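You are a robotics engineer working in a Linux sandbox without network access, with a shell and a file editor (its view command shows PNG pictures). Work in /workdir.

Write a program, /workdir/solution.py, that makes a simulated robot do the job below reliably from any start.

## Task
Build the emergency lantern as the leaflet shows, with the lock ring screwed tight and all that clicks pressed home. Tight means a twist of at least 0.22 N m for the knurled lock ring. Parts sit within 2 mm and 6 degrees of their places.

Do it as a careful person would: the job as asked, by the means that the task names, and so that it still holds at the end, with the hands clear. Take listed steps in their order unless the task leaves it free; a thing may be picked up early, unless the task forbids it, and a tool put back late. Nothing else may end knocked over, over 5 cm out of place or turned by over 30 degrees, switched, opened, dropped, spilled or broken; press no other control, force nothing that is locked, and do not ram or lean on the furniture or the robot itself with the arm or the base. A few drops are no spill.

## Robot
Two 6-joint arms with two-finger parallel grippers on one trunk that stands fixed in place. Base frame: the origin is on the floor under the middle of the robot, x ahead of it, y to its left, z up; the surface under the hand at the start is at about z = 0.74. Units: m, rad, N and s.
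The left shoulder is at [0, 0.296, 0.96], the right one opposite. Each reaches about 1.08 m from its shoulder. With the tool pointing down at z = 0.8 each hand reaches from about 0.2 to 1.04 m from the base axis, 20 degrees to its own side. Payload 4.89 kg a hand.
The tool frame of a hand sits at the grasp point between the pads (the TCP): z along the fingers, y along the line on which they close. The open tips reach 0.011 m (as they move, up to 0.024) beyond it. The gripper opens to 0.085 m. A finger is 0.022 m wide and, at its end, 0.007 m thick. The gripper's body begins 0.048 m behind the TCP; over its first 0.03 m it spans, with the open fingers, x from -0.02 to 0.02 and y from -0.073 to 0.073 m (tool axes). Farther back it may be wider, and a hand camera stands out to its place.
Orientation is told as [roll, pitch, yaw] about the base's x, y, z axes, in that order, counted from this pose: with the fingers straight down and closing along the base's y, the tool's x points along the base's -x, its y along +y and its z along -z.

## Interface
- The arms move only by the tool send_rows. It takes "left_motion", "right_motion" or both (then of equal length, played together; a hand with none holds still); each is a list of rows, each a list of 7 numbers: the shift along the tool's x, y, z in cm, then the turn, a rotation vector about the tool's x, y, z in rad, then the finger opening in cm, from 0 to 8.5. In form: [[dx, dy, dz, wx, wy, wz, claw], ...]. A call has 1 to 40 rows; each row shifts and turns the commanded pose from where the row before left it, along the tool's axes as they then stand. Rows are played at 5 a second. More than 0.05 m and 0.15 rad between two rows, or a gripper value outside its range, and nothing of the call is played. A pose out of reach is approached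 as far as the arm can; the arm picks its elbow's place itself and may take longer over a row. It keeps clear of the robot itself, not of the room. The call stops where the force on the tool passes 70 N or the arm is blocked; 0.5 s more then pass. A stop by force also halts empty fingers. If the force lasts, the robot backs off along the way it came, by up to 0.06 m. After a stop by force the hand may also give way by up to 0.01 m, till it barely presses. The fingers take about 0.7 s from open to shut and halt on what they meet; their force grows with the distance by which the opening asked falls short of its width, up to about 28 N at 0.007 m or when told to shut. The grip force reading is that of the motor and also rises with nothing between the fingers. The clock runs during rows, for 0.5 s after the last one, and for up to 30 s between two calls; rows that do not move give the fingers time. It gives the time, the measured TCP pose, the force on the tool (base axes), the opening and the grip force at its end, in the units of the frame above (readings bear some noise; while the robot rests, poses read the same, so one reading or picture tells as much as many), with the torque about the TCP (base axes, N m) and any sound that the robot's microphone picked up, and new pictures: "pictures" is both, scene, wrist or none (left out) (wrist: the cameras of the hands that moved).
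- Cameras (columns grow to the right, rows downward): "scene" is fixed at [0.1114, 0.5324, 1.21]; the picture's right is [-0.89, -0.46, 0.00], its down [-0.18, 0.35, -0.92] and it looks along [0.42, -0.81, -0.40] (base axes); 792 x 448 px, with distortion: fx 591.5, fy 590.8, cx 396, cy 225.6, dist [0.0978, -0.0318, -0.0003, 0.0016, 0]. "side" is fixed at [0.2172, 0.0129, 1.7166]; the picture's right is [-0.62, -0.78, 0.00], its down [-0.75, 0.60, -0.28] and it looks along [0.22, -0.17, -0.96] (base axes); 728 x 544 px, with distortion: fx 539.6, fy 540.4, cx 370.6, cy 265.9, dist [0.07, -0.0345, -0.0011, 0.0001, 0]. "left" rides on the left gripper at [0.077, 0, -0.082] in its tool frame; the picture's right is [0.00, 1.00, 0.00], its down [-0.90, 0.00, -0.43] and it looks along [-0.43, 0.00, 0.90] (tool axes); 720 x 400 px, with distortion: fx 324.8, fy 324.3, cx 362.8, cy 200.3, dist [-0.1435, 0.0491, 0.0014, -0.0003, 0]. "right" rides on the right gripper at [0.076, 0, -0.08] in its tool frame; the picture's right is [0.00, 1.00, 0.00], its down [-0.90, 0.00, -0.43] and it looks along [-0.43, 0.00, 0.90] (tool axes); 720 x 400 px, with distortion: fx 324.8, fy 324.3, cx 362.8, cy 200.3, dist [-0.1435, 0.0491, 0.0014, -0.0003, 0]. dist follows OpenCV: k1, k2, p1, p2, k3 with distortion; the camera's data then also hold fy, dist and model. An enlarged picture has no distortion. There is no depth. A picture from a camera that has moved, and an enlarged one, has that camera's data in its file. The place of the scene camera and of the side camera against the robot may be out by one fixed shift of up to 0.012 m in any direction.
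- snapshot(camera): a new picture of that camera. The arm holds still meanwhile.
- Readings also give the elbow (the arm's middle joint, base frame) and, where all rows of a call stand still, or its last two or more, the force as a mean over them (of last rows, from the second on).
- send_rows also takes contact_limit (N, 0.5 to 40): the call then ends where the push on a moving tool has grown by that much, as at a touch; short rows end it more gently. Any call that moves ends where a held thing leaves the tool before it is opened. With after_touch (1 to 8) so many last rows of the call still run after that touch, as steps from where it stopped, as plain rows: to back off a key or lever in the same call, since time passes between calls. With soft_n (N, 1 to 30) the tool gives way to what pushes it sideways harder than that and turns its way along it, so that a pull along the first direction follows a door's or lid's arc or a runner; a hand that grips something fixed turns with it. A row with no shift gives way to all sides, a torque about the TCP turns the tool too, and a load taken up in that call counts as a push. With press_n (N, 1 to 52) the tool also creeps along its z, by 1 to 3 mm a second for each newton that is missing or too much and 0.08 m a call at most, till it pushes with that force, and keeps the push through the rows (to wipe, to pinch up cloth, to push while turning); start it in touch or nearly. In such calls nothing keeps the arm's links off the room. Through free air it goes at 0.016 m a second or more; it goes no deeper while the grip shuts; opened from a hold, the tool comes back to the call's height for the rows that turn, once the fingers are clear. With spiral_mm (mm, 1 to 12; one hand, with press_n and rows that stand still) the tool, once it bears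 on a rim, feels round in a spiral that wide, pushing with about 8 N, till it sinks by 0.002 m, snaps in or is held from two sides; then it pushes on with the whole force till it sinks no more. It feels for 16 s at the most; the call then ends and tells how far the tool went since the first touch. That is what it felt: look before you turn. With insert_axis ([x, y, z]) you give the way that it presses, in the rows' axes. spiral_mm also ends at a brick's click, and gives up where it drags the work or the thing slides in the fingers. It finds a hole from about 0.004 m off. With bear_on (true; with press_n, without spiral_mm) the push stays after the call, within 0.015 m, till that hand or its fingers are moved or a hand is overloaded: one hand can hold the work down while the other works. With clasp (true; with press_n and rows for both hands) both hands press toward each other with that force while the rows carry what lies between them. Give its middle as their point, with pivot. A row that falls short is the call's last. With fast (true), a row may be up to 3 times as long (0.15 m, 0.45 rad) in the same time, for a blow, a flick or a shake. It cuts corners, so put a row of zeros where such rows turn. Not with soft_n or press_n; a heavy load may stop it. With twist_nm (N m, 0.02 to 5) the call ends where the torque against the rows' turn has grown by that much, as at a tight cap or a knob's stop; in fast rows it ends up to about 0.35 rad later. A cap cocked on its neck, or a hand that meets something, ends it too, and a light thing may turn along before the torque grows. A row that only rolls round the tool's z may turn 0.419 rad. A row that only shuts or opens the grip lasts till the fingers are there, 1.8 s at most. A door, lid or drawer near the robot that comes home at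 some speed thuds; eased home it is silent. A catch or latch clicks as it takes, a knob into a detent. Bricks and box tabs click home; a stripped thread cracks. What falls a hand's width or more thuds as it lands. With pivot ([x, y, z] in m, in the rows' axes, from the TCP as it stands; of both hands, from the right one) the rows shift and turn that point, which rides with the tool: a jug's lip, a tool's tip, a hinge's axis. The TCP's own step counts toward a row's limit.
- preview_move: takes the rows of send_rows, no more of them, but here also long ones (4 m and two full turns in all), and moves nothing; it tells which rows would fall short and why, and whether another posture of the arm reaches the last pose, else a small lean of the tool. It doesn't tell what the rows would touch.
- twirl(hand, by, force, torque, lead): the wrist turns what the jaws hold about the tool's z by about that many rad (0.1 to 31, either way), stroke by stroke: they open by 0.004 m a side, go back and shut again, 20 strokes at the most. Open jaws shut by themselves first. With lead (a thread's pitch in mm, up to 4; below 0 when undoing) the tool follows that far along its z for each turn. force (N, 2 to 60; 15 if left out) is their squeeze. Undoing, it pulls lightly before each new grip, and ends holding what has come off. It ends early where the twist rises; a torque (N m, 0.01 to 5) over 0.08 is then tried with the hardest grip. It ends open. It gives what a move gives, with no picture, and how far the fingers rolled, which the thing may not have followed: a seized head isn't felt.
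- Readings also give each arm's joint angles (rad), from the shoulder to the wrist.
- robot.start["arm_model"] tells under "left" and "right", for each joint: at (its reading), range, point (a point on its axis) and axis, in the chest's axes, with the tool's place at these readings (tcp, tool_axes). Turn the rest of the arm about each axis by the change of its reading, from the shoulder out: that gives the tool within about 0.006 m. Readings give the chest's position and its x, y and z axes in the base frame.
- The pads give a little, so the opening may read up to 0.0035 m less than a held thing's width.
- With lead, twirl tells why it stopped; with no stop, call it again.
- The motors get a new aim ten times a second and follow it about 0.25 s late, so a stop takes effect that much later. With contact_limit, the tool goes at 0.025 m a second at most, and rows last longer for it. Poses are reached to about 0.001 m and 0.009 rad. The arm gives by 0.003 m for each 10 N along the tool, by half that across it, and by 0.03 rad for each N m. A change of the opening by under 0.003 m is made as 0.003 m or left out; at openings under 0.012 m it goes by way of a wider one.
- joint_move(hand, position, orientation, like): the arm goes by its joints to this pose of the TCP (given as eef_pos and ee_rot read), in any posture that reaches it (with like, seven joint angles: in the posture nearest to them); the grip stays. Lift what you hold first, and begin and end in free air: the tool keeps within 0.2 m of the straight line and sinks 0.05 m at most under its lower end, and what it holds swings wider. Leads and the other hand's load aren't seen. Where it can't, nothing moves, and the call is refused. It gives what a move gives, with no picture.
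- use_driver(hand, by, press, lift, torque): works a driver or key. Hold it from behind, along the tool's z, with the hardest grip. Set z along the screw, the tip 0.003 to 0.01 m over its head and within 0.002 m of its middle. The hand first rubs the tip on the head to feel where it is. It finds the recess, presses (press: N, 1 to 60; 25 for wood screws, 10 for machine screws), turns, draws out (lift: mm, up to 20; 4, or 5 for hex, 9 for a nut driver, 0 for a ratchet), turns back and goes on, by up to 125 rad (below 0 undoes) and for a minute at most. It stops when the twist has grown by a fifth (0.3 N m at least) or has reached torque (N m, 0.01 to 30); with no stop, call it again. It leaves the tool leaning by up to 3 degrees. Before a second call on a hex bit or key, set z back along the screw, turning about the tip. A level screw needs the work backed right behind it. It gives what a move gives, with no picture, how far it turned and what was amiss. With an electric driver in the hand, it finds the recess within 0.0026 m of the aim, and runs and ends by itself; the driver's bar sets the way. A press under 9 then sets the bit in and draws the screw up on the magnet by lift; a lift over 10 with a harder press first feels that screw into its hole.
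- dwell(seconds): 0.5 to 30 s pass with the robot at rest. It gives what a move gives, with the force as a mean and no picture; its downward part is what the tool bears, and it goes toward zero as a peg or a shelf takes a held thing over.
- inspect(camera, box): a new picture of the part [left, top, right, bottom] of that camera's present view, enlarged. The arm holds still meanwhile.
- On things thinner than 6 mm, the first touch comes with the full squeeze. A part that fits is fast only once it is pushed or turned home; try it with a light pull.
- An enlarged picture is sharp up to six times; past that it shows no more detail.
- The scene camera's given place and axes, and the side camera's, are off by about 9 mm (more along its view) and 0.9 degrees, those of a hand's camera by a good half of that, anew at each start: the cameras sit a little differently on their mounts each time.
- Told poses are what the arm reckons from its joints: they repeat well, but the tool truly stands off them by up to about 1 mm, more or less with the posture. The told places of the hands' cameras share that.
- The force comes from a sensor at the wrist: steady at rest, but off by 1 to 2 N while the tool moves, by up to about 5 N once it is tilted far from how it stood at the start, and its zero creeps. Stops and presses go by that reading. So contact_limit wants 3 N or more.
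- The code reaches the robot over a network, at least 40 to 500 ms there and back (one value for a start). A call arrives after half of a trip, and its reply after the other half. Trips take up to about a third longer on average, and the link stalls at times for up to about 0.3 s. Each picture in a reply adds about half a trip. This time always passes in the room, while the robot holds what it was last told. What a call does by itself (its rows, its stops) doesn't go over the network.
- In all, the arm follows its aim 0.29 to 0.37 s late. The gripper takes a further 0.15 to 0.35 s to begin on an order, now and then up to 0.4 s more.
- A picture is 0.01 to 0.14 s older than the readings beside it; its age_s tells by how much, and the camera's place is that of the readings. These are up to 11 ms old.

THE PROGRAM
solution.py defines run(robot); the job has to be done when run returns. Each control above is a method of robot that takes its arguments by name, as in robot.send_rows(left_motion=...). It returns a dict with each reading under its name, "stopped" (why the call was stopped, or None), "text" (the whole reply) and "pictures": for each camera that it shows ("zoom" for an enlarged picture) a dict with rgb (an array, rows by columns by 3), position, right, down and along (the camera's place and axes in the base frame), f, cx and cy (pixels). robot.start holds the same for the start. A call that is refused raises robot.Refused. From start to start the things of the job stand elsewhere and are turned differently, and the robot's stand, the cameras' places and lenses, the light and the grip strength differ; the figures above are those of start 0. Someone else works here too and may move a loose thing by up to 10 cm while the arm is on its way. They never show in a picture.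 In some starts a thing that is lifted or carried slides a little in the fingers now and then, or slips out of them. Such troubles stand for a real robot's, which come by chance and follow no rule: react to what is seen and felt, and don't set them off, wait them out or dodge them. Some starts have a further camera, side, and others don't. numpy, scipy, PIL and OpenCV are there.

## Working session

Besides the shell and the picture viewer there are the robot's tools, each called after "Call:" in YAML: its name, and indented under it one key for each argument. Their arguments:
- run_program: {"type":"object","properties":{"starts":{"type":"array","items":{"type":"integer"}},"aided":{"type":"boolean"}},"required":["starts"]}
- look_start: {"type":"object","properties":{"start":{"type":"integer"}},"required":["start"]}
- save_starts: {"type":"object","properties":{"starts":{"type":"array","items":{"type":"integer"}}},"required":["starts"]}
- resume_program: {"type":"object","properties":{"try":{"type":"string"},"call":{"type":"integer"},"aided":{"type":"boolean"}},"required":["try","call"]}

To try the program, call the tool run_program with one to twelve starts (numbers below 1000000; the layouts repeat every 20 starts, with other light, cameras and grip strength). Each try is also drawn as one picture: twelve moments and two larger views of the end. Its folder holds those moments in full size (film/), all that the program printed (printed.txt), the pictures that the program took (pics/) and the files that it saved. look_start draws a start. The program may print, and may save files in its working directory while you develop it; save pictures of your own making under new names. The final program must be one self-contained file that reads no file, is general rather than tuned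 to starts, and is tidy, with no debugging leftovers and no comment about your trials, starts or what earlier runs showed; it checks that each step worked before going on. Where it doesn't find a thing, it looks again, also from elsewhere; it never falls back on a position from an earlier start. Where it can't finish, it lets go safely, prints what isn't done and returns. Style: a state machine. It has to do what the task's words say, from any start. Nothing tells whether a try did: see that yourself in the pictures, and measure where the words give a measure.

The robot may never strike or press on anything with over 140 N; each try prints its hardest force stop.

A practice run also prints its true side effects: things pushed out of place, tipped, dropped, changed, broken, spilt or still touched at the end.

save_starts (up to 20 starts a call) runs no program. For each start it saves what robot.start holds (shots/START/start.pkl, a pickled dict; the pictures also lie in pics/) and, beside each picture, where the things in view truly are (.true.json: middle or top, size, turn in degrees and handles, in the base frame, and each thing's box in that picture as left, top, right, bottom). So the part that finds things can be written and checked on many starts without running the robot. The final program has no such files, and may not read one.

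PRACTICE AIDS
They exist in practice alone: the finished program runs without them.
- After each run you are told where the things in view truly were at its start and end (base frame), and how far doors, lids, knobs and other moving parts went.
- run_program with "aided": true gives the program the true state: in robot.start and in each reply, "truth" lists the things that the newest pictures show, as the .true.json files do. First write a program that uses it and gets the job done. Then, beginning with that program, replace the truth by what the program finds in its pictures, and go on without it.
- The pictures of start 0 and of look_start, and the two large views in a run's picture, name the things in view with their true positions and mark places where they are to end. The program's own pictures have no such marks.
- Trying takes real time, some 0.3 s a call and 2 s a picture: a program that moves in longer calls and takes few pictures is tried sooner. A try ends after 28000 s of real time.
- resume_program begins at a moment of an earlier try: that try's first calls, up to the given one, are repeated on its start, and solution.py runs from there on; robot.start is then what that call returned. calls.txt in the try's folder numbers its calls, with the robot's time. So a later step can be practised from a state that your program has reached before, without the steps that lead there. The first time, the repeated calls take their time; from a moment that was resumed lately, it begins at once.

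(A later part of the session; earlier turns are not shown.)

Call:
run_program:
  starts: [341,342,346,347,349,350,352,356,358,359]

```text
start 341: the program ran to its end; ended at 1639 s after 683 calls; force stops 0; side effects: none; picture: runs/035_start341/film.png
truly, at the start (base frame, m): lantern chassis middle [0.609, -0.173, 0.755], turned 168.0 degrees; blue battery block middle [0.689, 0.165, 0.764], turned -122.0 degrees; red driver card middle [0.59, 0.032, 0.767], turned -94.0 degrees; rocker switch panel middle [0.56, 0.098, 0.762], turned -135.0 degrees; charging jack panel middle [0.576, 0.152, 0.762], turned -79.0 degrees; finned diode block middle [0.481, -0.293, 0.759], turned -135.0 degrees; lamp reflector middle [0.553, -0.287, 0.755], turned 41.0 degrees; white diffuser dome middle [0.57, -0.349, 0.773], turned -90.0 degrees; lantern relay middle [0.459, 0.027, 0.756], turned -28.0 degrees; slotted lantern shell middle [0.695, 0.047, 0.775], turned 140.0 degrees; lantern deck middle [0.66, -0.357, 0.762], turned -90.0 degrees; knurled lock ring middle [0.623, -0.479, 0.751], turned 70.0 degrees; orange dimmer knob middle [0.554, -0.408, 0.753], turned 179.0 degrees; yellow lantern fuse middle [0.548, -0.518, 0.744], turned 130.0 degrees; lantern handle middle [0.725, -0.357, 0.794], turned -90.0 degrees; lantern body parts board middle [0.606, 0.076, 0.75], turned -94.0 degrees
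truly, at the end (base frame, m): lantern chassis middle [0.537, -0.13, 0.755], turned -1.0 degrees; blue battery block middle [0.511, -0.119, 0.771], turned -1.0 degrees; red driver card middle [0.511, -0.14, 0.774], turned -1.0 degrees; rocker switch panel middle [0.506, -0.156, 0.79], turned -1.0 degrees; charging jack panel middle [0.566, -0.156, 0.79], turned 0.0 degrees; finned diode block middle [0.537, -0.13, 0.827], turned -123.0 degrees; lamp reflector middle [0.537, -0.129, 0.841], turned 41.0 degrees; white diffuser dome middle [0.537, -0.13, 0.848], turned -62.0 degrees; lantern relay middle [0.573, -0.123, 0.773], turned -1.0 degrees; slotted lantern shell middle [0.537, -0.13, 0.777], turned -1.0 degrees; lantern deck middle [0.537, -0.13, 0.817], turned -1.0 degrees; knurled lock ring middle [0.537, -0.13, 0.821], turned 142.0 degrees; orange dimmer knob middle [0.579, -0.131, 0.824], turned -173.0 degrees; yellow lantern fuse middle [0.494, -0.129, 0.832], turned 179.0 degrees; lantern handle middle [0.537, -0.13, 0.863], turned -1.0 degrees
insert: the jack is not where it was
The lantern is built.

start 342: the program ran to its end; ended at 1615 s after 671 calls; force stops 0; side effects: none; picture: runs/035_start342/film.png
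truly, at the start (base frame, m): lantern chassis middle [0.719, -0.234, 0.755], turned -35.0 degrees; blue battery block middle [0.628, 0.044, 0.764], turned 162.0 degrees; red driver card middle [0.649, -0.061, 0.767], turned -90.0 degrees; rocker switch panel middle [0.568, 0.049, 0.762], turned -90.0 degrees; charging jack panel middle [0.609, -0.01, 0.762], turned 65.0 degrees; finned diode block middle [0.529, -0.353, 0.759], turned -147.0 degrees; lamp reflector middle [0.784, -0.34, 0.754], turned 122.0 degrees; white diffuser dome middle [0.739, -0.571, 0.773], turned -12.0 degrees; lantern relay middle [0.528, -0.014, 0.758], turned 109.0 degrees; slotted lantern shell middle [0.742, -0.048, 0.775], turned -13.0 degrees; lantern deck middle [0.71, -0.457, 0.762], turned -90.0 degrees; knurled lock ring middle [0.638, -0.408, 0.752], turned 0.0 degrees; orange dimmer knob middle [0.647, -0.497, 0.753], turned -58.0 degrees; yellow lantern fuse middle [0.563, -0.581, 0.749], turned -90.0 degrees; lantern handle middle [0.775, -0.457, 0.794], turned -90.0 degrees; lantern lamp parts board middle [0.655, -0.457, 0.75], turned -90.0 degrees
truly, at the end (base frame, m): lantern chassis middle [0.587, -0.227, 0.755], turned 1.0 degrees; blue battery block middle [0.561, -0.217, 0.771], turned 1.0 degrees; red driver card middle [0.561, -0.239, 0.774], turned 1.0 degrees; rocker switch panel middle [0.558, -0.254, 0.79], turned 1.0 degrees; charging jack panel middle [0.618, -0.252, 0.79], turned 1.0 degrees; finned diode block middle [0.587, -0.228, 0.827], turned -133.0 degrees; lamp reflector middle [0.588, -0.228, 0.841], turned 77.0 degrees; white diffuser dome middle [0.587, -0.228, 0.848], turned 77.0 degrees; lantern relay middle [0.623, -0.219, 0.773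], turned -179.0 degrees; slotted lantern shell middle [0.587, -0.227, 0.777], turned 1.0 degrees; lantern deck middle [0.587, -0.227, 0.817], turned 1.0 degrees; knurled lock ring middle [0.587, -0.227, 0.821], turned 11.0 degrees; orange dimmer knob middle [0.629, -0.227, 0.824], turned -168.0 degrees; yellow lantern fuse middle [0.544, -0.228, 0.832], turned -179.0 degrees; lantern handle middle [0.587, -0.227, 0.863], turned 1.0 degrees
locate: the knob is not where it was
The lantern is built.

start 346: the program ran to its end; ended at 1725 s after 627 calls; force stops 0; side effects: none; picture: runs/035_start346/film.png
truly, at the start (base frame, m): lantern chassis middle [0.738, -0.155, 0.755], turned -23.0 degrees; blue battery block middle [0.695, 0.132, 0.764], turned -90.0 degrees; red driver card middle [0.692, 0.032, 0.767], turned -90.0 degrees; rocker switch panel middle [0.644, 0.164, 0.762], turned 115.0 degrees; charging jack panel middle [0.611, 0.072, 0.762], turned -90.0 degrees; finned diode block middle [0.561, -0.254, 0.756], turned -28.0 degrees; lamp reflector middle [0.812, -0.248, 0.755], turned 77.0 degrees; white diffuser dome middle [0.67, -0.349, 0.773], turned -90.0 degrees; lantern relay middle [0.696, 0.207, 0.754], turned -7.0 degrees; slotted lantern shell middle [0.785, 0.124, 0.775], turned -76.0 degrees; lantern deck middle [0.76, -0.357, 0.762], turned -90.0 degrees; knurled lock ring middle [0.739, -0.494, 0.75], turned -176.0 degrees; orange dimmer knob middle [0.627, -0.481, 0.747], turned 55.0 degrees; yellow lantern fuse middle [0.683, -0.443, 0.75], turned -145.0 degrees; lantern handle middle [0.825, -0.357, 0.794], turned -90.0 degrees; lantern lamp parts board middle [0.705, -0.357, 0.75], turned -90.0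 degrees
truly, at the end (base frame, m): lantern chassis middle [0.637, -0.129, 0.755], turned -1.0 degrees; blue battery block middle [0.611, -0.117, 0.771], turned -1.0 degrees; red driver card middle [0.61, -0.139, 0.774], turned -1.0 degrees; rocker switch panel middle [0.606, -0.155, 0.79], turned -1.0 degrees; charging jack panel middle [0.666, -0.155, 0.79], turned -1.0 degrees; finned diode block middle [0.637, -0.128, 0.827], turned -16.0 degrees; lamp reflector middle [0.637, -0.127, 0.841], turned 131.0 degrees; white diffuser dome middle [0.637, -0.128, 0.848], turned -74.0 degrees; lantern relay middle [0.673, -0.122, 0.773], turned -1.0 degrees; slotted lantern shell middle [0.637, -0.129, 0.777], turned -1.0 degrees; lantern deck middle [0.637, -0.129, 0.817], turned -1.0 degrees; knurled lock ring middle [0.637, -0.129, 0.821], turned -96.0 degrees; orange dimmer knob middle [0.679, -0.129, 0.824], turned -36.0 degrees; yellow lantern fuse middle [0.594, -0.128, 0.832], turned 179.0 degrees; lantern handle middle [0.637, -0.129, 0.863], turned -1.0 degrees
The lantern is built.

start 347: the program ran to its end; ended at 1602 s after 686 calls; force stops 0; side effects: none; picture: runs/035_start347/film.png
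truly, at the start (base frame, m): lantern chassis middle [0.761, -0.149, 0.755], turned -160.0 degrees; blue battery block middle [0.632, 0.037, 0.764], turned -173.0 degrees; red driver card middle [0.69, 0.033, 0.767], turned -90.0 degrees; rocker switch panel middle [0.606, 0.186, 0.762], turned -28.0 degrees; charging jack panel middle [0.707, 0.188, 0.762], turned -171.0 degrees; finned diode block middle [0.557, -0.292, 0.756], turned -12.0 degrees; lamp reflector middle [0.65, -0.248, 0.755], turned -110.0 degrees; white diffuser dome middle [0.653, -0.332, 0.773], turned 146.0 degrees; lantern relay middle [0.591, -0.024, 0.758], turned 26.0 degrees; slotted lantern shell middle [0.851, 0.119, 0.773], turned -94.0 degrees; lantern deck middle [0.76, -0.357, 0.762], turned -90.0 degrees; knurled lock ring middle [0.608, -0.479, 0.751], turned 34.0 degrees; orange dimmer knob middle [0.597, -0.357, 0.753], turned -90.0 degrees; yellow lantern fuse middle [0.729, -0.451, 0.75], turned 52.0 degrees; lantern handle middle [0.825, -0.357, 0.794], turned -90.0 degrees; lantern body parts board middle [0.703, 0.078, 0.75], turned -90.0 degrees
truly, at the end (base frame, m): lantern chassis middle [0.635, -0.129, 0.755], turned 0.0 degrees; blue battery block middle [0.61, -0.118, 0.771], turned 0.0 degrees; red driver card middle [0.609, -0.14, 0.774], turned 0.0 degrees; rocker switch panel middle [0.605, -0.156, 0.79], turned 0.0 degrees; charging jack panel middle [0.665, -0.155, 0.79], turned 0.0 degrees; finned diode block middle [0.635, -0.129, 0.827], turned 2.0 degrees; lamp reflector middle [0.635, -0.128, 0.841], turned -71.0 degrees; white diffuser dome middle [0.635, -0.129, 0.848], turned 169.0 degrees; lantern relay middle [0.671, -0.123, 0.773], turned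 0.0 degrees; slotted lantern shell middle [0.635, -0.129, 0.777], turned 0.0 degrees; lantern deck middle [0.635, -0.129, 0.817], turned 0.0 degrees; knurled lock ring middle [0.635, -0.129, 0.821], turned 114.0 degrees; orange dimmer knob middle [0.677, -0.129, 0.824], turned -76.0 degrees; yellow lantern fuse middle [0.592, -0.129, 0.832], turned -180.0 degrees; lantern handle middle [0.635, -0.129, 0.863], turned 0.0 degrees
insert: the jack is not where it was
The lantern is built.

start 349: the program ran to its end; ended at 1216 s after 304 calls; force stops 0; side effects: none; picture: runs/035_start349/film.png
truly, at the start (base frame, m): lantern chassis middle [0.66, -0.1, 0.755], turned -11.0 degrees; blue battery block middle [0.552, 0.197, 0.764], turned 164.0 degrees; red driver card middle [0.592, 0.056, 0.767], turned -84.0 degrees; rocker switch panel middle [0.547, 0.122, 0.762], turned -107.0 degrees; charging jack panel middle [0.508, 0.087, 0.762], turned -84.0 degrees; finned diode block middle [0.467, -0.246, 0.756], turned -99.0 degrees; lamp reflector middle [0.477, -0.462, 0.755], turned 90.0 degrees; white diffuser dome middle [0.571, -0.348, 0.773], turned -94.0 degrees; lantern relay middle [0.47, 0.027, 0.758], turned -24.0 degrees; slotted lantern shell middle [0.736, 0.033, 0.774], turned -82.0 degrees; lantern deck middle [0.66, -0.362, 0.762], turned -94.0 degrees; knurled lock ring middle [0.645, -0.473, 0.752], turned -9.0 degrees; orange dimmer knob middle [0.525, -0.3, 0.753], turned 50.0 degrees; yellow lantern fuse middle [0.593, -0.303, 0.75], turned -64.0 degrees; lantern handle middle [0.725, -0.367, 0.794], turned -94.0 degrees; lantern body parts board middle [0.6, 0.102, 0.75], turned -84.0 degrees
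truly, at the end (base frame, m): lantern chassis middle [0.532, -0.118, 0.755], turned 0.0 degrees; blue battery block middle [0.505, -0.107, 0.771], turned 0.0 degrees; red driver card middle [0.57, -0.233, 0.744], turned -151.0 degrees; rocker switch panel middle [0.547, 0.122, 0.762], turned -107.0 degrees; charging jack panel middle [0.508, 0.087, 0.762], turned -84.0 degrees; finned diode block middle [0.467, -0.246, 0.756], turned -99.0 degrees; lamp reflector middle [0.477, -0.462, 0.755], turned 90.0 degrees; white diffuser dome middle [0.571, -0.348, 0.773], turned -94.0 degrees; lantern relay middle [0.47, 0.027, 0.758], turned -24.0 degrees; slotted lantern shell middle [0.736, 0.033, 0.774], turned -82.0 degrees; lantern deck middle [0.66, -0.362, 0.762], turned -94.0 degrees; knurled lock ring middle [0.645, -0.473, 0.752], turned -9.0 degrees; orange dimmer knob middle [0.525, -0.3, 0.753], turned 50.0 degrees; yellow lantern fuse middle [0.593, -0.303, 0.75], turned -63.0 degrees; lantern handle middle [0.725, -0.367, 0.794], turned -94.0 degrees
insert: the card is not where it was
make_room: no grip takes the card to its seat
make_room: no grip takes the card to its seat
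make_room: no grip takes the card to its seat
make_room: no grip takes the card to its seat
make_room: no grip takes the card to its seat
make_room: no grip takes the card to its seat
make_room: no grip takes the card to its seat
make_room: no grip takes the card to its seat
Not fitted: card, relay, shell, rocker, jack, deck, diode, reflector, dome, ring, fuse, knob, handle

start 350: the program ran to its end; ended at 1483 s after 632 calls; force stops 0; side effects: none; picture: runs/035_start350/film.png
truly, at the start (base frame, m): lantern chassis middle [0.615, -0.189, 0.755], turned 48.0 degrees; blue battery block middle [0.582, 0.102, 0.764], turned -58.0 degrees; red driver card middle [0.594, -0.023, 0.767], turned -90.0 degrees; rocker switch panel middle [0.527, 0.108, 0.762], turned 163.0 degrees; charging jack panel middle [0.536, 0.023, 0.762], turned 45.0 degrees; finned diode block middle [0.521, -0.341, 0.759], turned -20.0 degrees; lamp reflector middle [0.484, -0.281, 0.753], turned 104.0 degrees; white diffuser dome middle [0.592, -0.348, 0.773], turned 172.0 degrees; lantern relay middle [0.488, 0.003, 0.758], turned -149.0 degrees; slotted lantern shell middle [0.706, -0.017, 0.775], turned 119.0 degrees; lantern deck middle [0.66, -0.407, 0.762], turned -90.0 degrees; knurled lock ring middle [0.598, -0.537, 0.75], turned 121.0 degrees; orange dimmer knob middle [0.598, -0.437, 0.753], turned 120.0 degrees; yellow lantern fuse middle [0.532, -0.447, 0.75], turned -106.0 degrees; lantern handle middle [0.725, -0.407, 0.794], turned -90.0 degrees; lantern lamp parts board middle [0.605, -0.407, 0.75], turned -90.0 degrees
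truly, at the end (base frame, m): lantern chassis middle [0.537, -0.183, 0.755], turned -1.0 degrees; blue battery block middle [0.511, -0.172, 0.771], turned -1.0 degrees; red driver card middle [0.511, -0.193, 0.774], turned -1.0 degrees; rocker switch panel middle [0.506, -0.209, 0.79], turned -1.0 degrees; charging jack panel middle [0.566, -0.209, 0.79], turned -1.0 degrees; finned diode block middle [0.537, -0.182, 0.827], turned 5.0 degrees; lamp reflector middle [0.536, -0.182, 0.841], turned 121.0 degrees; white diffuser dome middle [0.536, -0.182, 0.848], turned -163.0 degrees; lantern relay middle [0.573, -0.176, 0.773], turned -1.0 degrees; slotted lantern shell middle [0.537, -0.183, 0.777], turned -1.0 degrees; lantern deck middle [0.537, -0.183, 0.817], turned -1.0 degrees; knurled lock ring middle [0.537, -0.183, 0.821], turned -151.0 degrees; orange dimmer knob middle [0.579, -0.183, 0.824], turned 135.0 degrees; yellow lantern fuse middle [0.494, -0.182, 0.832], turned 179.0 degrees; lantern handle middle [0.537, -0.183, 0.863], turned -1.0 degrees
The lantern is built.

start 352: the program ran to its end; ended at 1784 s after 659 calls; force stops 0; side effects: none; picture: runs/035_start352/film.png
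truly, at the start (base frame, m): lantern chassis middle [0.808, -0.14, 0.755], turned -98.0 degrees; blue battery block middle [0.861, 0.027, 0.764], turned -129.0 degrees; red driver card middle [0.792, 0.032, 0.767], turned -90.0 degrees; rocker switch panel middle [0.741, 0.187, 0.762], turned -53.0 degrees; charging jack panel middle [0.798, 0.138, 0.762], turned 141.0 degrees; finned diode block middle [0.707, -0.257, 0.759], turned 13.0 degrees; lamp reflector middle [0.77, -0.277, 0.755], turned -90.0 degrees; white diffuser dome middle [0.77, -0.349, 0.773], turned -90.0 degrees; lantern relay middle [0.689, -0.031, 0.758], turned 72.0 degrees; slotted lantern shell middle [0.894, 0.145, 0.775], turned -73.0 degrees; lantern deck middle [0.86, -0.357, 0.762], turned -90.0 degrees; knurled lock ring middle [0.806, -0.475, 0.752], turned 176.0 degrees; orange dimmer knob middle [0.697, -0.357, 0.753], turned -90.0 degrees; yellow lantern fuse middle [0.87, -0.473, 0.75], turned -84.0 degrees; lantern handle middle [0.925, -0.357, 0.794], turned -90.0 degrees; lantern lamp parts board middle [0.805, -0.357, 0.75], turned -90.0 degrees
truly, at the end (base frame, m): lantern chassis middle [0.735, -0.129, 0.755], turned 0.0 degrees; blue battery block middle [0.709, -0.117, 0.771], turned -1.0 degrees; red driver card middle [0.709, -0.14, 0.774], turned 0.0 degrees; rocker switch panel middle [0.705, -0.155, 0.79], turned 0.0 degrees; charging jack panel middle [0.765, -0.155, 0.79], turned 0.0 degrees; finned diode block middle [0.735, -0.128, 0.827], turned 29.0 degrees; lamp reflector middle [0.735, -0.128, 0.841], turned -36.0 degrees; white diffuser dome middle [0.735, -0.128, 0.848], turned -71.0 degrees; lantern relay middle [0.771, -0.122, 0.773], turned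 180.0 degrees; slotted lantern shell middle [0.735, -0.129, 0.777], turned 0.0 degrees; lantern deck middle [0.735, -0.129, 0.817], turned 0.0 degrees; knurled lock ring middle [0.735, -0.129, 0.821], turned -99.0 degrees; orange dimmer knob middle [0.777, -0.129, 0.824], turned -89.0 degrees; yellow lantern fuse middle [0.692, -0.128, 0.832], turned 180.0 degrees; lantern handle middle [0.735, -0.129, 0.863], turned 0.0 degrees
The lantern is built.

start 356: the program ran to its end; ended at 1887 s after 685 calls; force stops 0; side effects: none; picture: runs/035_start356/film.png
truly, at the start (base frame, m): lantern chassis middle [0.761, -0.131, 0.755], turned -15.0 degrees; blue battery block middle [0.591, 0.169, 0.764], turned 67.0 degrees; red driver card middle [0.692, 0.032, 0.767], turned -90.0 degrees; rocker switch panel middle [0.642, 0.188, 0.762], turned -133.0 degrees; charging jack panel middle [0.635, 0.07, 0.762], turned -157.0 degrees; finned diode block middle [0.578, -0.303, 0.759], turned -54.0 degrees; lamp reflector middle [0.565, -0.23, 0.752], turned -119.0 degrees; white diffuser dome middle [0.682, -0.304, 0.773], turned 42.0 degrees; lantern relay middle [0.559, -0.039, 0.754], turned -74.0 degrees; slotted lantern shell middle [0.813, 0.109, 0.775], turned 49.0 degrees; lantern deck middle [0.76, -0.357, 0.762], turned -90.0 degrees; knurled lock ring middle [0.663, -0.49, 0.75], turned -128.0 degrees; orange dimmer knob middle [0.622, -0.415, 0.753], turned 13.0 degrees; yellow lantern fuse middle [0.685, -0.412, 0.75], turned 128.0 degrees; lantern handle middle [0.825, -0.357, 0.794], turned -90.0 degrees; lantern body parts board middle [0.705, 0.077, 0.75], turned -90.0 degrees
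truly, at the end (base frame, m): lantern chassis middle [0.635, -0.13, 0.755], turned 1.0 degrees; blue battery block middle [0.61, -0.119, 0.771], turned 0.0 degrees; red driver card middle [0.61, -0.141, 0.774], turned 1.0 degrees; rocker switch panel middle [0.605, -0.157, 0.79], turned 0.0 degrees; charging jack panel middle [0.665, -0.155, 0.79], turned 0.0 degrees; finned diode block middle [0.635, -0.129, 0.827], turned -41.0 degrees; lamp reflector middle [0.635, -0.129, 0.841], turned -84.0 degrees; white diffuser dome middle [0.635, -0.129, 0.848], turned 59.0 degrees; lantern relay middle [0.671, -0.122, 0.773], turned 1.0 degrees; slotted lantern shell middle [0.635, -0.13, 0.777], turned 0.0 degrees; lantern deck middle [0.635, -0.13, 0.817], turned 0.0 degrees; knurled lock ring middle [0.635, -0.13, 0.821], turned -33.0 degrees; orange dimmer knob middle [0.677, -0.129, 0.824], turned -14.0 degrees; yellow lantern fuse middle [0.592, -0.13, 0.832], turned -180.0 degrees; lantern handle middle [0.635, -0.13, 0.863], turned 1.0 degrees
insert: the shell is not where it was
The lantern is built.

start 358: the program ran to its end; ended at 1437 s after 626 calls; force stops 0; side effects: none; picture: runs/035_start358/film.png
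truly, at the start (base frame, m): lantern chassis middle [0.805, -0.147, 0.755], turned 6.0 degrees; blue battery block middle [0.774, 0.189, 0.764], turned 4.0 degrees; red driver card middle [0.8, 0.051, 0.767], turned -77.0 degrees; rocker switch panel middle [0.721, 0.11, 0.762], turned -11.0 degrees; charging jack panel middle [0.753, 0.06, 0.762], turned 40.0 degrees; finned diode block middle [0.659, -0.288, 0.756], turned -177.0 degrees; lamp reflector middle [0.705, -0.23, 0.753], turned 16.0 degrees; white diffuser dome middle [0.697, -0.426, 0.773], turned 110.0 degrees; lantern relay middle [0.678, 0.015, 0.757], turned -110.0 degrees; slotted lantern shell middle [0.878, 0.133, 0.775], turned 13.0 degrees; lantern deck middle [0.86, -0.357, 0.762], turned -90.0 degrees; knurled lock ring middle [0.77, -0.433, 0.752], turned -90.0 degrees; orange dimmer knob middle [0.788, -0.323, 0.753], turned 80.0 degrees; yellow lantern fuse middle [0.869, -0.471, 0.75], turned -97.0 degrees; lantern handle middle [0.925, -0.357, 0.794], turned -90.0 degrees; lantern lamp parts board middle [0.805, -0.357, 0.75], turned -90.0 degrees
truly, at the end (base frame, m): lantern chassis middle [0.733, -0.119, 0.755], turned 0.0 degrees; blue battery block middle [0.706, -0.108, 0.771], turned 0.0 degrees; red driver card middle [0.706, -0.13, 0.774], turned 0.0 degrees; rocker switch panel middle [0.702, -0.146, 0.79], turned 0.0 degrees; charging jack panel middle [0.762, -0.145, 0.79], turned 0.0 degrees; finned diode block middle [0.733, -0.119, 0.827], turned -162.0 degrees; lamp reflector middle [0.732, -0.12, 0.841], turned -9.0 degrees; white diffuser dome middle [0.733, -0.12, 0.848], turned 156.0 degrees; lantern relay middle [0.769, -0.112, 0.773], turned -180.0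 degrees; slotted lantern shell middle [0.733, -0.119, 0.777], turned 0.0 degrees; lantern deck middle [0.733, -0.119, 0.817], turned 0.0 degrees; knurled lock ring middle [0.733, -0.119, 0.821], turned -40.0 degrees; orange dimmer knob middle [0.775, -0.119, 0.824], turned 77.0 degrees; yellow lantern fuse middle [0.69, -0.119, 0.832], turned 180.0 degrees; lantern handle middle [0.733, -0.119, 0.863], turned 0.0 degrees
The lantern is built.

start 359: the program ran to its end; ended at 1684 s after 635 calls; force stops 0; side effects: none; picture: runs/035_start359/film.png
truly, at the start (base frame, m): lantern chassis middle [0.597, -0.166, 0.755], turned -6.0 degrees; blue battery block middle [0.651, 0.199, 0.763], turned 75.0 degrees; red driver card middle [0.592, 0.032, 0.767], turned -90.0 degrees; rocker switch panel middle [0.511, 0.142, 0.762], turned -90.0 degrees; charging jack panel middle [0.555, 0.205, 0.759], turned 89.0 degrees; finned diode block middle [0.47, -0.238, 0.757], turned -82.0 degrees; lamp reflector middle [0.709, -0.245, 0.753], turned -127.0 degrees; white diffuser dome middle [0.566, -0.355, 0.773], turned -91.0 degrees; lantern relay middle [0.467, 0.086, 0.758], turned -146.0 degrees; slotted lantern shell middle [0.685, 0.077, 0.775], turned -90.0 degrees; lantern deck middle [0.656, -0.365, 0.762], turned -91.0 degrees; knurled lock ring middle [0.662, -0.493, 0.751], turned -82.0 degrees; orange dimmer knob middle [0.5, -0.473, 0.753], turned 59.0 degrees; yellow lantern fuse middle [0.491, -0.431, 0.764], turned -91.0 degrees; lantern handle middle [0.721, -0.366, 0.794], turned -91.0 degrees; lantern lamp parts board middle [0.601, -0.363, 0.75], turned -91.0 degrees
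truly, at the end (base frame, m): lantern chassis middle [0.53, -0.133, 0.755], turned 0.0 degrees; blue battery block middle [0.504, -0.122, 0.771], turned 0.0 degrees; red driver card middle [0.504, -0.144, 0.774], turned 0.0 degrees; rocker switch panel middle [0.5, -0.159, 0.79], turned 0.0 degrees; charging jack panel middle [0.56, -0.159, 0.79], turned -1.0 degrees; finned diode block middle [0.53, -0.133, 0.827], turned -97.0 degrees; lamp reflector middle [0.529, -0.133, 0.841], turned -115.0 degrees; white diffuser dome middle [0.53, -0.133, 0.848], turned -69.0 degrees; lantern relay middle [0.566, -0.126, 0.773], turned 0.0 degrees; slotted lantern shell middle [0.53, -0.133, 0.777], turned 0.0 degrees; lantern deck middle [0.53, -0.133, 0.817], turned 0.0 degrees; knurled lock ring middle [0.53, -0.133, 0.821], turned 15.0 degrees; orange dimmer knob middle [0.572, -0.133, 0.824], turned 17.0 degrees; yellow lantern fuse middle [0.487, -0.132, 0.832], turned 0.0 degrees; lantern handle middle [0.53, -0.133, 0.863], turned 0.0 degrees
The lantern is built.
```

```bash
cd /workdir; ls runs/035_start349/pics | grep png | tail -8; tail -3 runs/035_start349/calls.txt; grep -n "'card'" -A4 src/b_table.py | head -12 | cut -c1-170; sed -n 1,150p src/b_table.py
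```

```text
336_zoom.png
338_zoom.png
339_zoom.png
341_zoom.png
342_zoom.png
345_zoom.png
347_zoom.png
349_zoom.png
302 1208.4 s send_rows
303 1208.7 s inspect
304 1216.3 s send_rows
164:    Part('card', card_shape(), 'chassis', (-26.1, -8, 13), entry=18,
165-         zones=((Y, (0, 0, 21), (50, 1.6, 42)), (X, (11.5, -3.05, 28.5), (11.3, 4.5, 10.8))),
166-         stands=('back',), gap=3.4, least_hold=6),
167-    Part('relay', relay_shape(), 'chassis', (36.1, 7, 25), entry=17,
168-         zones=block_zones((0, 0, 13), (27.8, 23.7, 26)),
# ---------------------------------------------------------------- parts

SIDES = {'bottom': (0, 0, -1), 'top': (0, 0, 1), 'front': (0, -1, 0), 'back': (0, 1, 0), 'left': (-1, 0, 0), 'right': (1, 0, 0)}
FLANKS = 'front', 'back', 'left', 'right'
QUARTER_TURNS = Rotation.create_group('O').as_matrix().round()
ROUND = 0
X, Y, Z = range(3)


def lying(side, yaw):
    return turn(yaw * UP) @ turn(swing(np.array(SIDES[side], float), -UP))


@dataclass(eq=False)
class Part:
    name: str
    shape: list
    host: str = None  # the part that its seat is measured from
    seat: tuple = (0, 0, 0)
    entry: float = 0  # how far above its seat it can first touch the lantern
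    zones: tuple = ()  # (axis, middle, size) of the blocks that the pads may close on
    ways: int = 1  # how many ways round it fits its seat
    rests: tuple = ('bottom',)  # the sides that it is likely to lie on
    stands: tuple = ('bottom',)  # the sides that it may be set down on
    press: tuple = None  # for a part that clicks: the height of the face to press on, and the opening that suits it
    loose: float = 0  # how far above its seat it may rest before it is pressed or screwed home
    gap: float = 7  # how far the pads may stand off it before they close
    least_hold: float = 20  # the least area under a pad

    def __post_init__(self):
        self.mesh, self.tone = Mesh(self.shape), self.shape[0][1]
        self.seat = pose(np.array(self.seat) * MM)
        self.entry, self.loose, self.gap = self.entry * MM, self.loose * MM, self.gap * MM
        self.telling = 0 if self.tone in ('white', 'grey', None) else 0.6  # how far its tone tells it from the table
        self.body = Mesh([entry for entry in self.shape if entry[1]] or self.shape)
        self.size = np.ptp(self.body.points, axis=0)
        self.middle = self.size[2] / 2 * UP
        hull = ConvexHull(self.body.points)
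        self.hull, self.planes = self.body.points[hull.vertices] - self.middle, hull.equations
        count = self.ways or 24
        self.symmetries = np.array([spin(2 * np.pi * k / count) for k in range(count)])
        turns = []
        for R in QUARTER_TURNS:
            if abs(abs(R) @ self.size - self.size).max() < 4.5 * MM and not any(self.same_way(R, other) for other in turns):
                turns.append(R)
        bulk = Mesh(self.shape[:1]).middle * UP
        self.lookalikes = [pose(bulk, R) @ pose(-bulk) for R in turns]

    def same_way(self, A, B, limit=0.2):
        """Whether two rotations leave the part the same way round."""
        x, _, z = (A[:3, :3] * B[:3, :3]).sum(0)
        return min(z, {ROUND: 1, 1: x, 2: abs(x)}[self.ways]) > np.cos(limit)

    def alike(self, A, B):
        return any(self.same_way(A, T) and norm(apply(A - T, self.middle)) < 3 * MM for T in B @ self.lookalikes)

    def overlaps(self, T, things):
        """Whether one of the things, other than a stand, reaches well into the part."""
        for mesh, other in (thing for thing in things if thing[0] not in STANDS):
            cores = [mesh.middle] * (4 if mesh.radius < 0.045 else 0)
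            points = apply(inverse(T) @ other, np.vstack([mesh.cloud(), *cores]))
            points = points[norm(points - self.middle) < self.mesh.radius]
            if ((points @ self.planes[:, :3].T + self.planes[:, 3]).max(1) < -3.5 * MM).sum() > 3:
                return True
        return False

    def height_lying(self, R):
        """How high its middle is over what it lies on."""
        return -((self.mesh.points - self.middle) @ R[2]).min()

    def placed(self, spot, R):
        return pose(spot + self.height_lying(R) * UP, R) @ pose(-self.middle)

    def rest_of(self, T):
        return max(SIDES, key=lambda side: -T[2, :3] @ SIDES[side])

    def steadiness(self, R):
        """How nearly it lies on a side that it may be set down on."""
        return max(-R[2] @ SIDES[side] for side in self.stands)

    def level(self, T):
        """T's rotation with the lean taken out."""
        return turn(swing(T[:3, :3] @ SIDES[self.rest_of(T)], -UP)) @ T[:3, :3]

    @lru_cache(None)
    def level_turns(self, rests):
        """Rotations that cover the ways in which the part may lie on these sides, save those that look alike."""
        same = [T[:3, :3] for T in self.lookalikes if abs(T[:3, :3]) @ self.size @ self.size > 0.995 * self.size @ self.size]
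        count = int(np.clip(self.mesh.radius / (1.5 * MM), 12, 36))
        turns = []
        for R in (lying(side, yaw) for side in rests for yaw in np.arange(2 * count) * np.pi / count):
            if not any(self.same_way(R @ alike, other, 0.02) for alike in same for other in turns):
                turns.append(R)
        return turns

    @cached_property
    def grips(self):
        """All ways to hold the part: the tool's poses in its frame, the widths held, and how poor each hold is."""
        found = []
        for axis, middle, size in self.zones:
            middle, size = np.array(middle) * MM, np.array(size) * MM
            width, face = size[axis], np.where(np.arange(3) == axis, 0, size)
            face = (np.mgrid[:16, :16].reshape(2, -1).T / 16 - 15 / 32) @ np.delete(np.diag(face), axis, 0)
            for degrees in range(0, 360, 15):
                y = np.eye(3)[axis]
                z = turn(np.radians(degrees) * y) @ -np.eye(3)[X if axis == Z else Z]
                R = np.column_stack([np.cross(y, z), y, z])
                (u, _, v), cloud = (face @ R).T, (self.mesh.cloud(1.5 * MM) - middle) @ R
                beside = abs(cloud[:, 1]) - width / 2
                shares = [0, -0.5, 0.5] if degrees % 90 == 0 or self.ways == ROUND else np.linspace(-0.9, 0.9, 9)
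                for aside in np.array(shares) * (u.max() + 4 * MM):
                    off = abs(cloud[:, 0] - aside)
                    finger, wide = (off < 12 * MM) & (beside > 0.3 * MM), off < 21 * MM
                    lanes = ((finger & (beside < self.gap + 8 * MM), -0.8 * MM),
                             (finger & (beside < self.gap + 15 * MM), 5 * MM),
                             (wide & (beside > 0.3 * MM), 36 * MM),
                             (wide & (beside > -5 * MM), 44 * MM),
                             (off < 45 * MM, 52 * MM))
                    deepest = min(v.max() + 3 * MM, *(cloud[lane, 2].min(initial=1) + room for lane, room in lanes))
                    for depth in np.arange(deepest, v.min() + 3 * MM, -max(1.3 * MM, min(np.ptp(v) / 16, width))):
                        touched = face[(abs(u - aside) < 10.5 * MM) & (v < depth - 0.3 * MM) & (v > depth - 36 * MM)]
                        if len(touched) / 256 * size.prod() / width > self.least_hold * MM ** 2:
                            spread = max(np.sqrt(touched.var(0).sum()), MM)
                            lever = norm((middle + touched.mean(0) - self.middle)[:2])
                            cost = (3 * MM / spread) ** 2 + lever / 0.06 + abs(aside) / 0.05
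                            G = pose(middle + R @ [aside, 0, depth - tip_of(width)], R)
                            found += [(G @ spin(half), width, cost) for half in (0, np.pi)[:1 + (self.ways == 1)]]
        return [np.array(column) for column in zip(*found)]

    def pinches(self, T):
        """Like grips, but across any corners of the part as it lies at T: enough to shift it, though not to fit it."""
        found, heading = [], np.arctan2(*flattest(T)[1::-1])
        for yaw, lean in product(heading + np.radians(range(0, 360, 10)), np.radians(np.arange(-60, 61, 7.5))):
            R = T[:3, :3].T @ turn(yaw * UP) @ turn([0, lean, 0]) @ TOOL_DOWN
            across, (u, y, v) = (self.mesh.points - self.middle) @ R[:, 1], ((self.body.cloud() - self.middle) @ R).T
            width = 2 * MM * np.ceil(np.ptp(across) / (2 * MM) - 0.2)
            for aside in (0, -4 * MM, 4 * MM):
                touch = max(v[(abs(u - aside) < 9.5 * MM) & (side > side.max() - 2.5 * MM)].min(initial=1) for side in (y, -y))
                for depth in np.arange(2.5, 14, 1.2) * MM if width < 0.078 and touch < 1 else ():
                    tcp = R @ [aside, (across.min() + across.max()) / 2, touch + depth - tip_of(width)]
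                    found.append((pose(self.middle + tcp, R), width, (6 * MM / depth) ** 2 + abs(aside) / 0.01))
        return [np.array(column) for column in zip(*found)]


def round_part(radius, bottom, top):
    return dict(zones=((Y, (0, 0, (bottom + top) / 2), (6, 2 * radius, top - bottom)),), ways=ROUND, stands=('bottom', 'front'))


def block_zones(middle, size):
    return (X, middle, size), (Y, middle, size)
```

View /workdir/runs/035_start349/film.png

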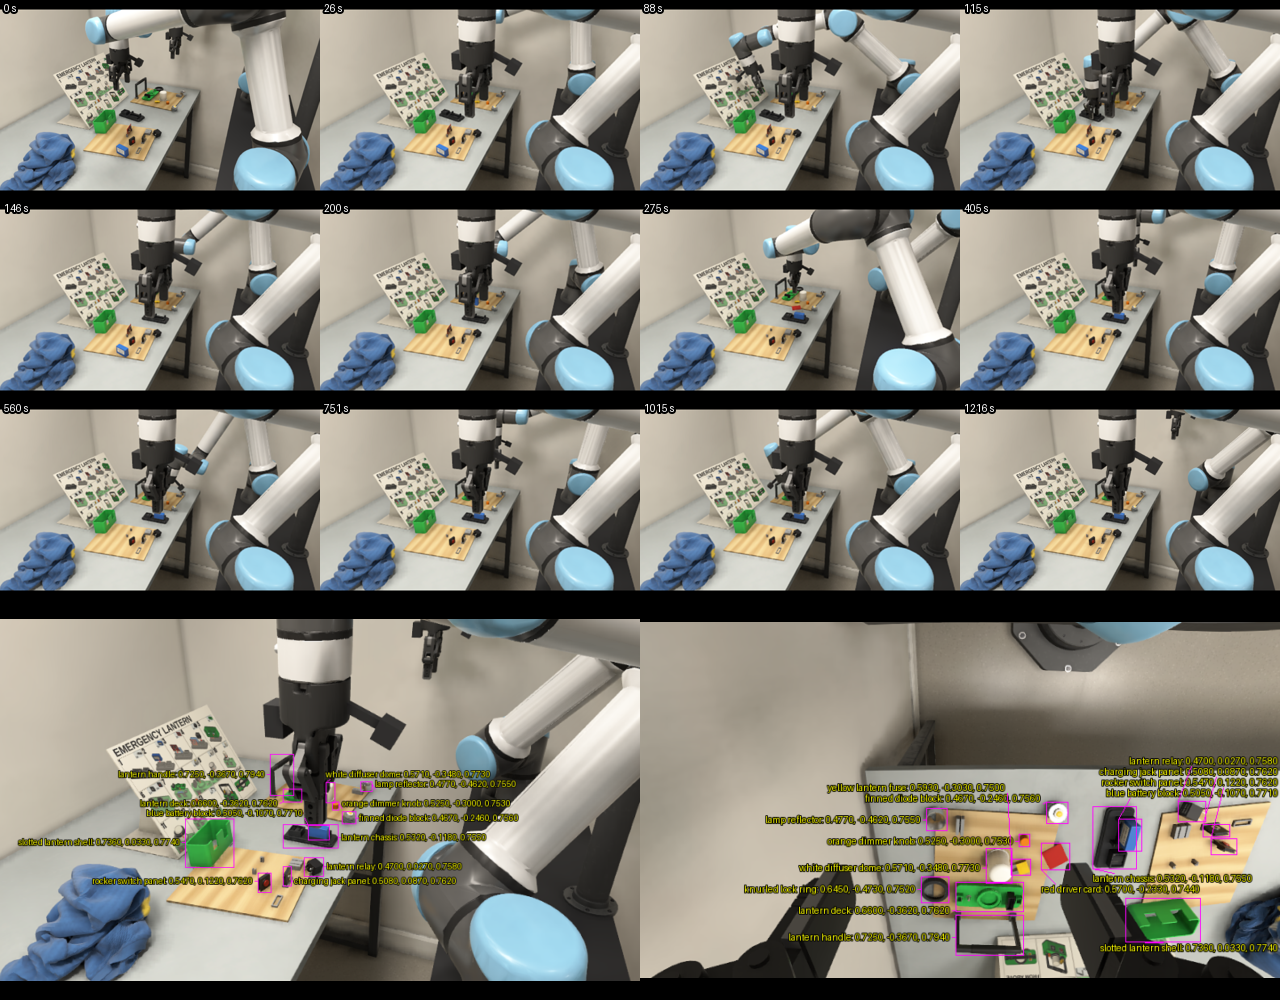

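```bash
cd /workdir; cat /tmp/m1.py | head -20; python3 /tmp/m1.py runs/035_start349 336 349 /tmp/m349.png 3 0.6; grep -n "def card_shape" -A12 src/b_shapes.py; grep -n "^BOARD\b\|^BOARD =" -A3 src/b_table.py; sed -n 1,200p runs/035_start349/calls.txt | awk '$2>270 && $2<480' | tr '\n' ';' | cut -c1-1500
```

```text
import sys,glob,json,cv2,numpy as np
d,lo,hi,out=sys.argv[1],int(sys.argv[2]),int(sys.argv[3]),sys.argv[4]; cols=int(sys.argv[5]) if len(sys.argv)>5 else 4; sc=float(sys.argv[6]) if len(sys.argv)>6 else .5
fs=sorted((int(f.split('/')[-1].split('_')[0]),f) for f in glob.glob(d+'/pics/*zoom.png')); fs=[(n,f) for n,f in fs if lo<=n<=hi]
ims=[]
for n,f in fs:
    j=json.load(open(f[:-3]+'json')); im=cv2.resize(cv2.imread(f)[::-1,::-1],None,fx=sc,fy=sc,interpolation=cv2.INTER_AREA)
    cv2.putText(im,f"{n} {np.round(j['position'],2)}",(3,14),0,0.42,(0,0,255),1); ims.append(im)
H=max(i.shape[0] for i in ims);W=max(i.shape[1] for i in ims); M=np.zeros((-(-len(ims)//cols)*H,cols*W,3),np.uint8)
for k,i in enumerate(ims): M[k//cols*H:k//cols*H+i.shape[0],k%cols*W:k%cols*W+i.shape[1]]=i
cv2.imwrite(out,M); print(len(ims))
8
18:def card_shape():
19-    solids = [(box(50, 1.6, 0, 42), 'red'), (facing(box(11.8, 9.8, 0.8, 3, -12, 30)), 'dark'),
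20-              (facing(box(11.3, 10.8, 0.8, 5.3, 11.5, 28.5, 1.5)), 'dark')]
21-    return solids + [(facing(lathe((3.1, 0.8), (3.1, 5), x=x, y=16.7, n=12)), None) for x in (-7, 1)]
22-
23-
24-def blade(width, length, x, y):
25-    full = rect(0.8, width, 0, x, y)
26-    return loft((rect(0.8, width - 3, 0, x, y), -length), (full, 1.5 - length), (full, 0)), None
27-
28-
29-def relay_shape():
30-    return [(box(27.8, 23.7, 0, 26), 'dark')] + [blade(6.3, 12, x, y) for x in (-7.5, 7.5) for y in (-6, 6)]
155:BOARD = Part('board', [(box(270, 230, 0, 6), 'wood')], ways=2)
156-CASE = Part('case', [(box(138, 58, 0, 65.7, radius=9.7), 'green')], ways=2)
157-
158-# In the order of the leaflet.
108 270.1 s inspect;109 274.6 s send_rows;110 276.6 s send_rows;111 278.5 s send_rows;112 283.0 s send_rows;113 286.0 s send_rows;114 286.2 s inspect;115 286.7 s inspect;116 289.8 s send_rows;117 290.1 s inspect;118 290.5 s inspect;119 293.9 s send_rows;120 294.2 s inspect;121 294.6 s inspect;122 307.7 s send_rows;123 308.0 s inspect;124 314.5 s send_rows;125 314.8 s inspect;126 320.5 s send_rows;127 320.8 s inspect;128 356.3 s send_rows;129 357.4 s send_rows;130 357.7 s inspect;131 364.2 s send_rows;132 364.5 s inspect;133 370.2 s send_rows;134 370.5 s inspect;135 405.1 s send_rows;136 405.5 s inspect;137 405.9 s inspect;138 409.0 s send_rows;139 409.3 s inspect;140 409.7 s inspect;141 413.1 s send_rows;142 413.3 s inspect;143 413.8 s inspect;144 432.1 s send_rows;145 432.4 s inspect;146 439.0 s send_rows;147 439.3 s inspect;148 445.0 s send_rows;149 445.4 s inspect;150 478.0 s send_rows;151 479.1 s send_rows;152 479.4 s inspect;
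```

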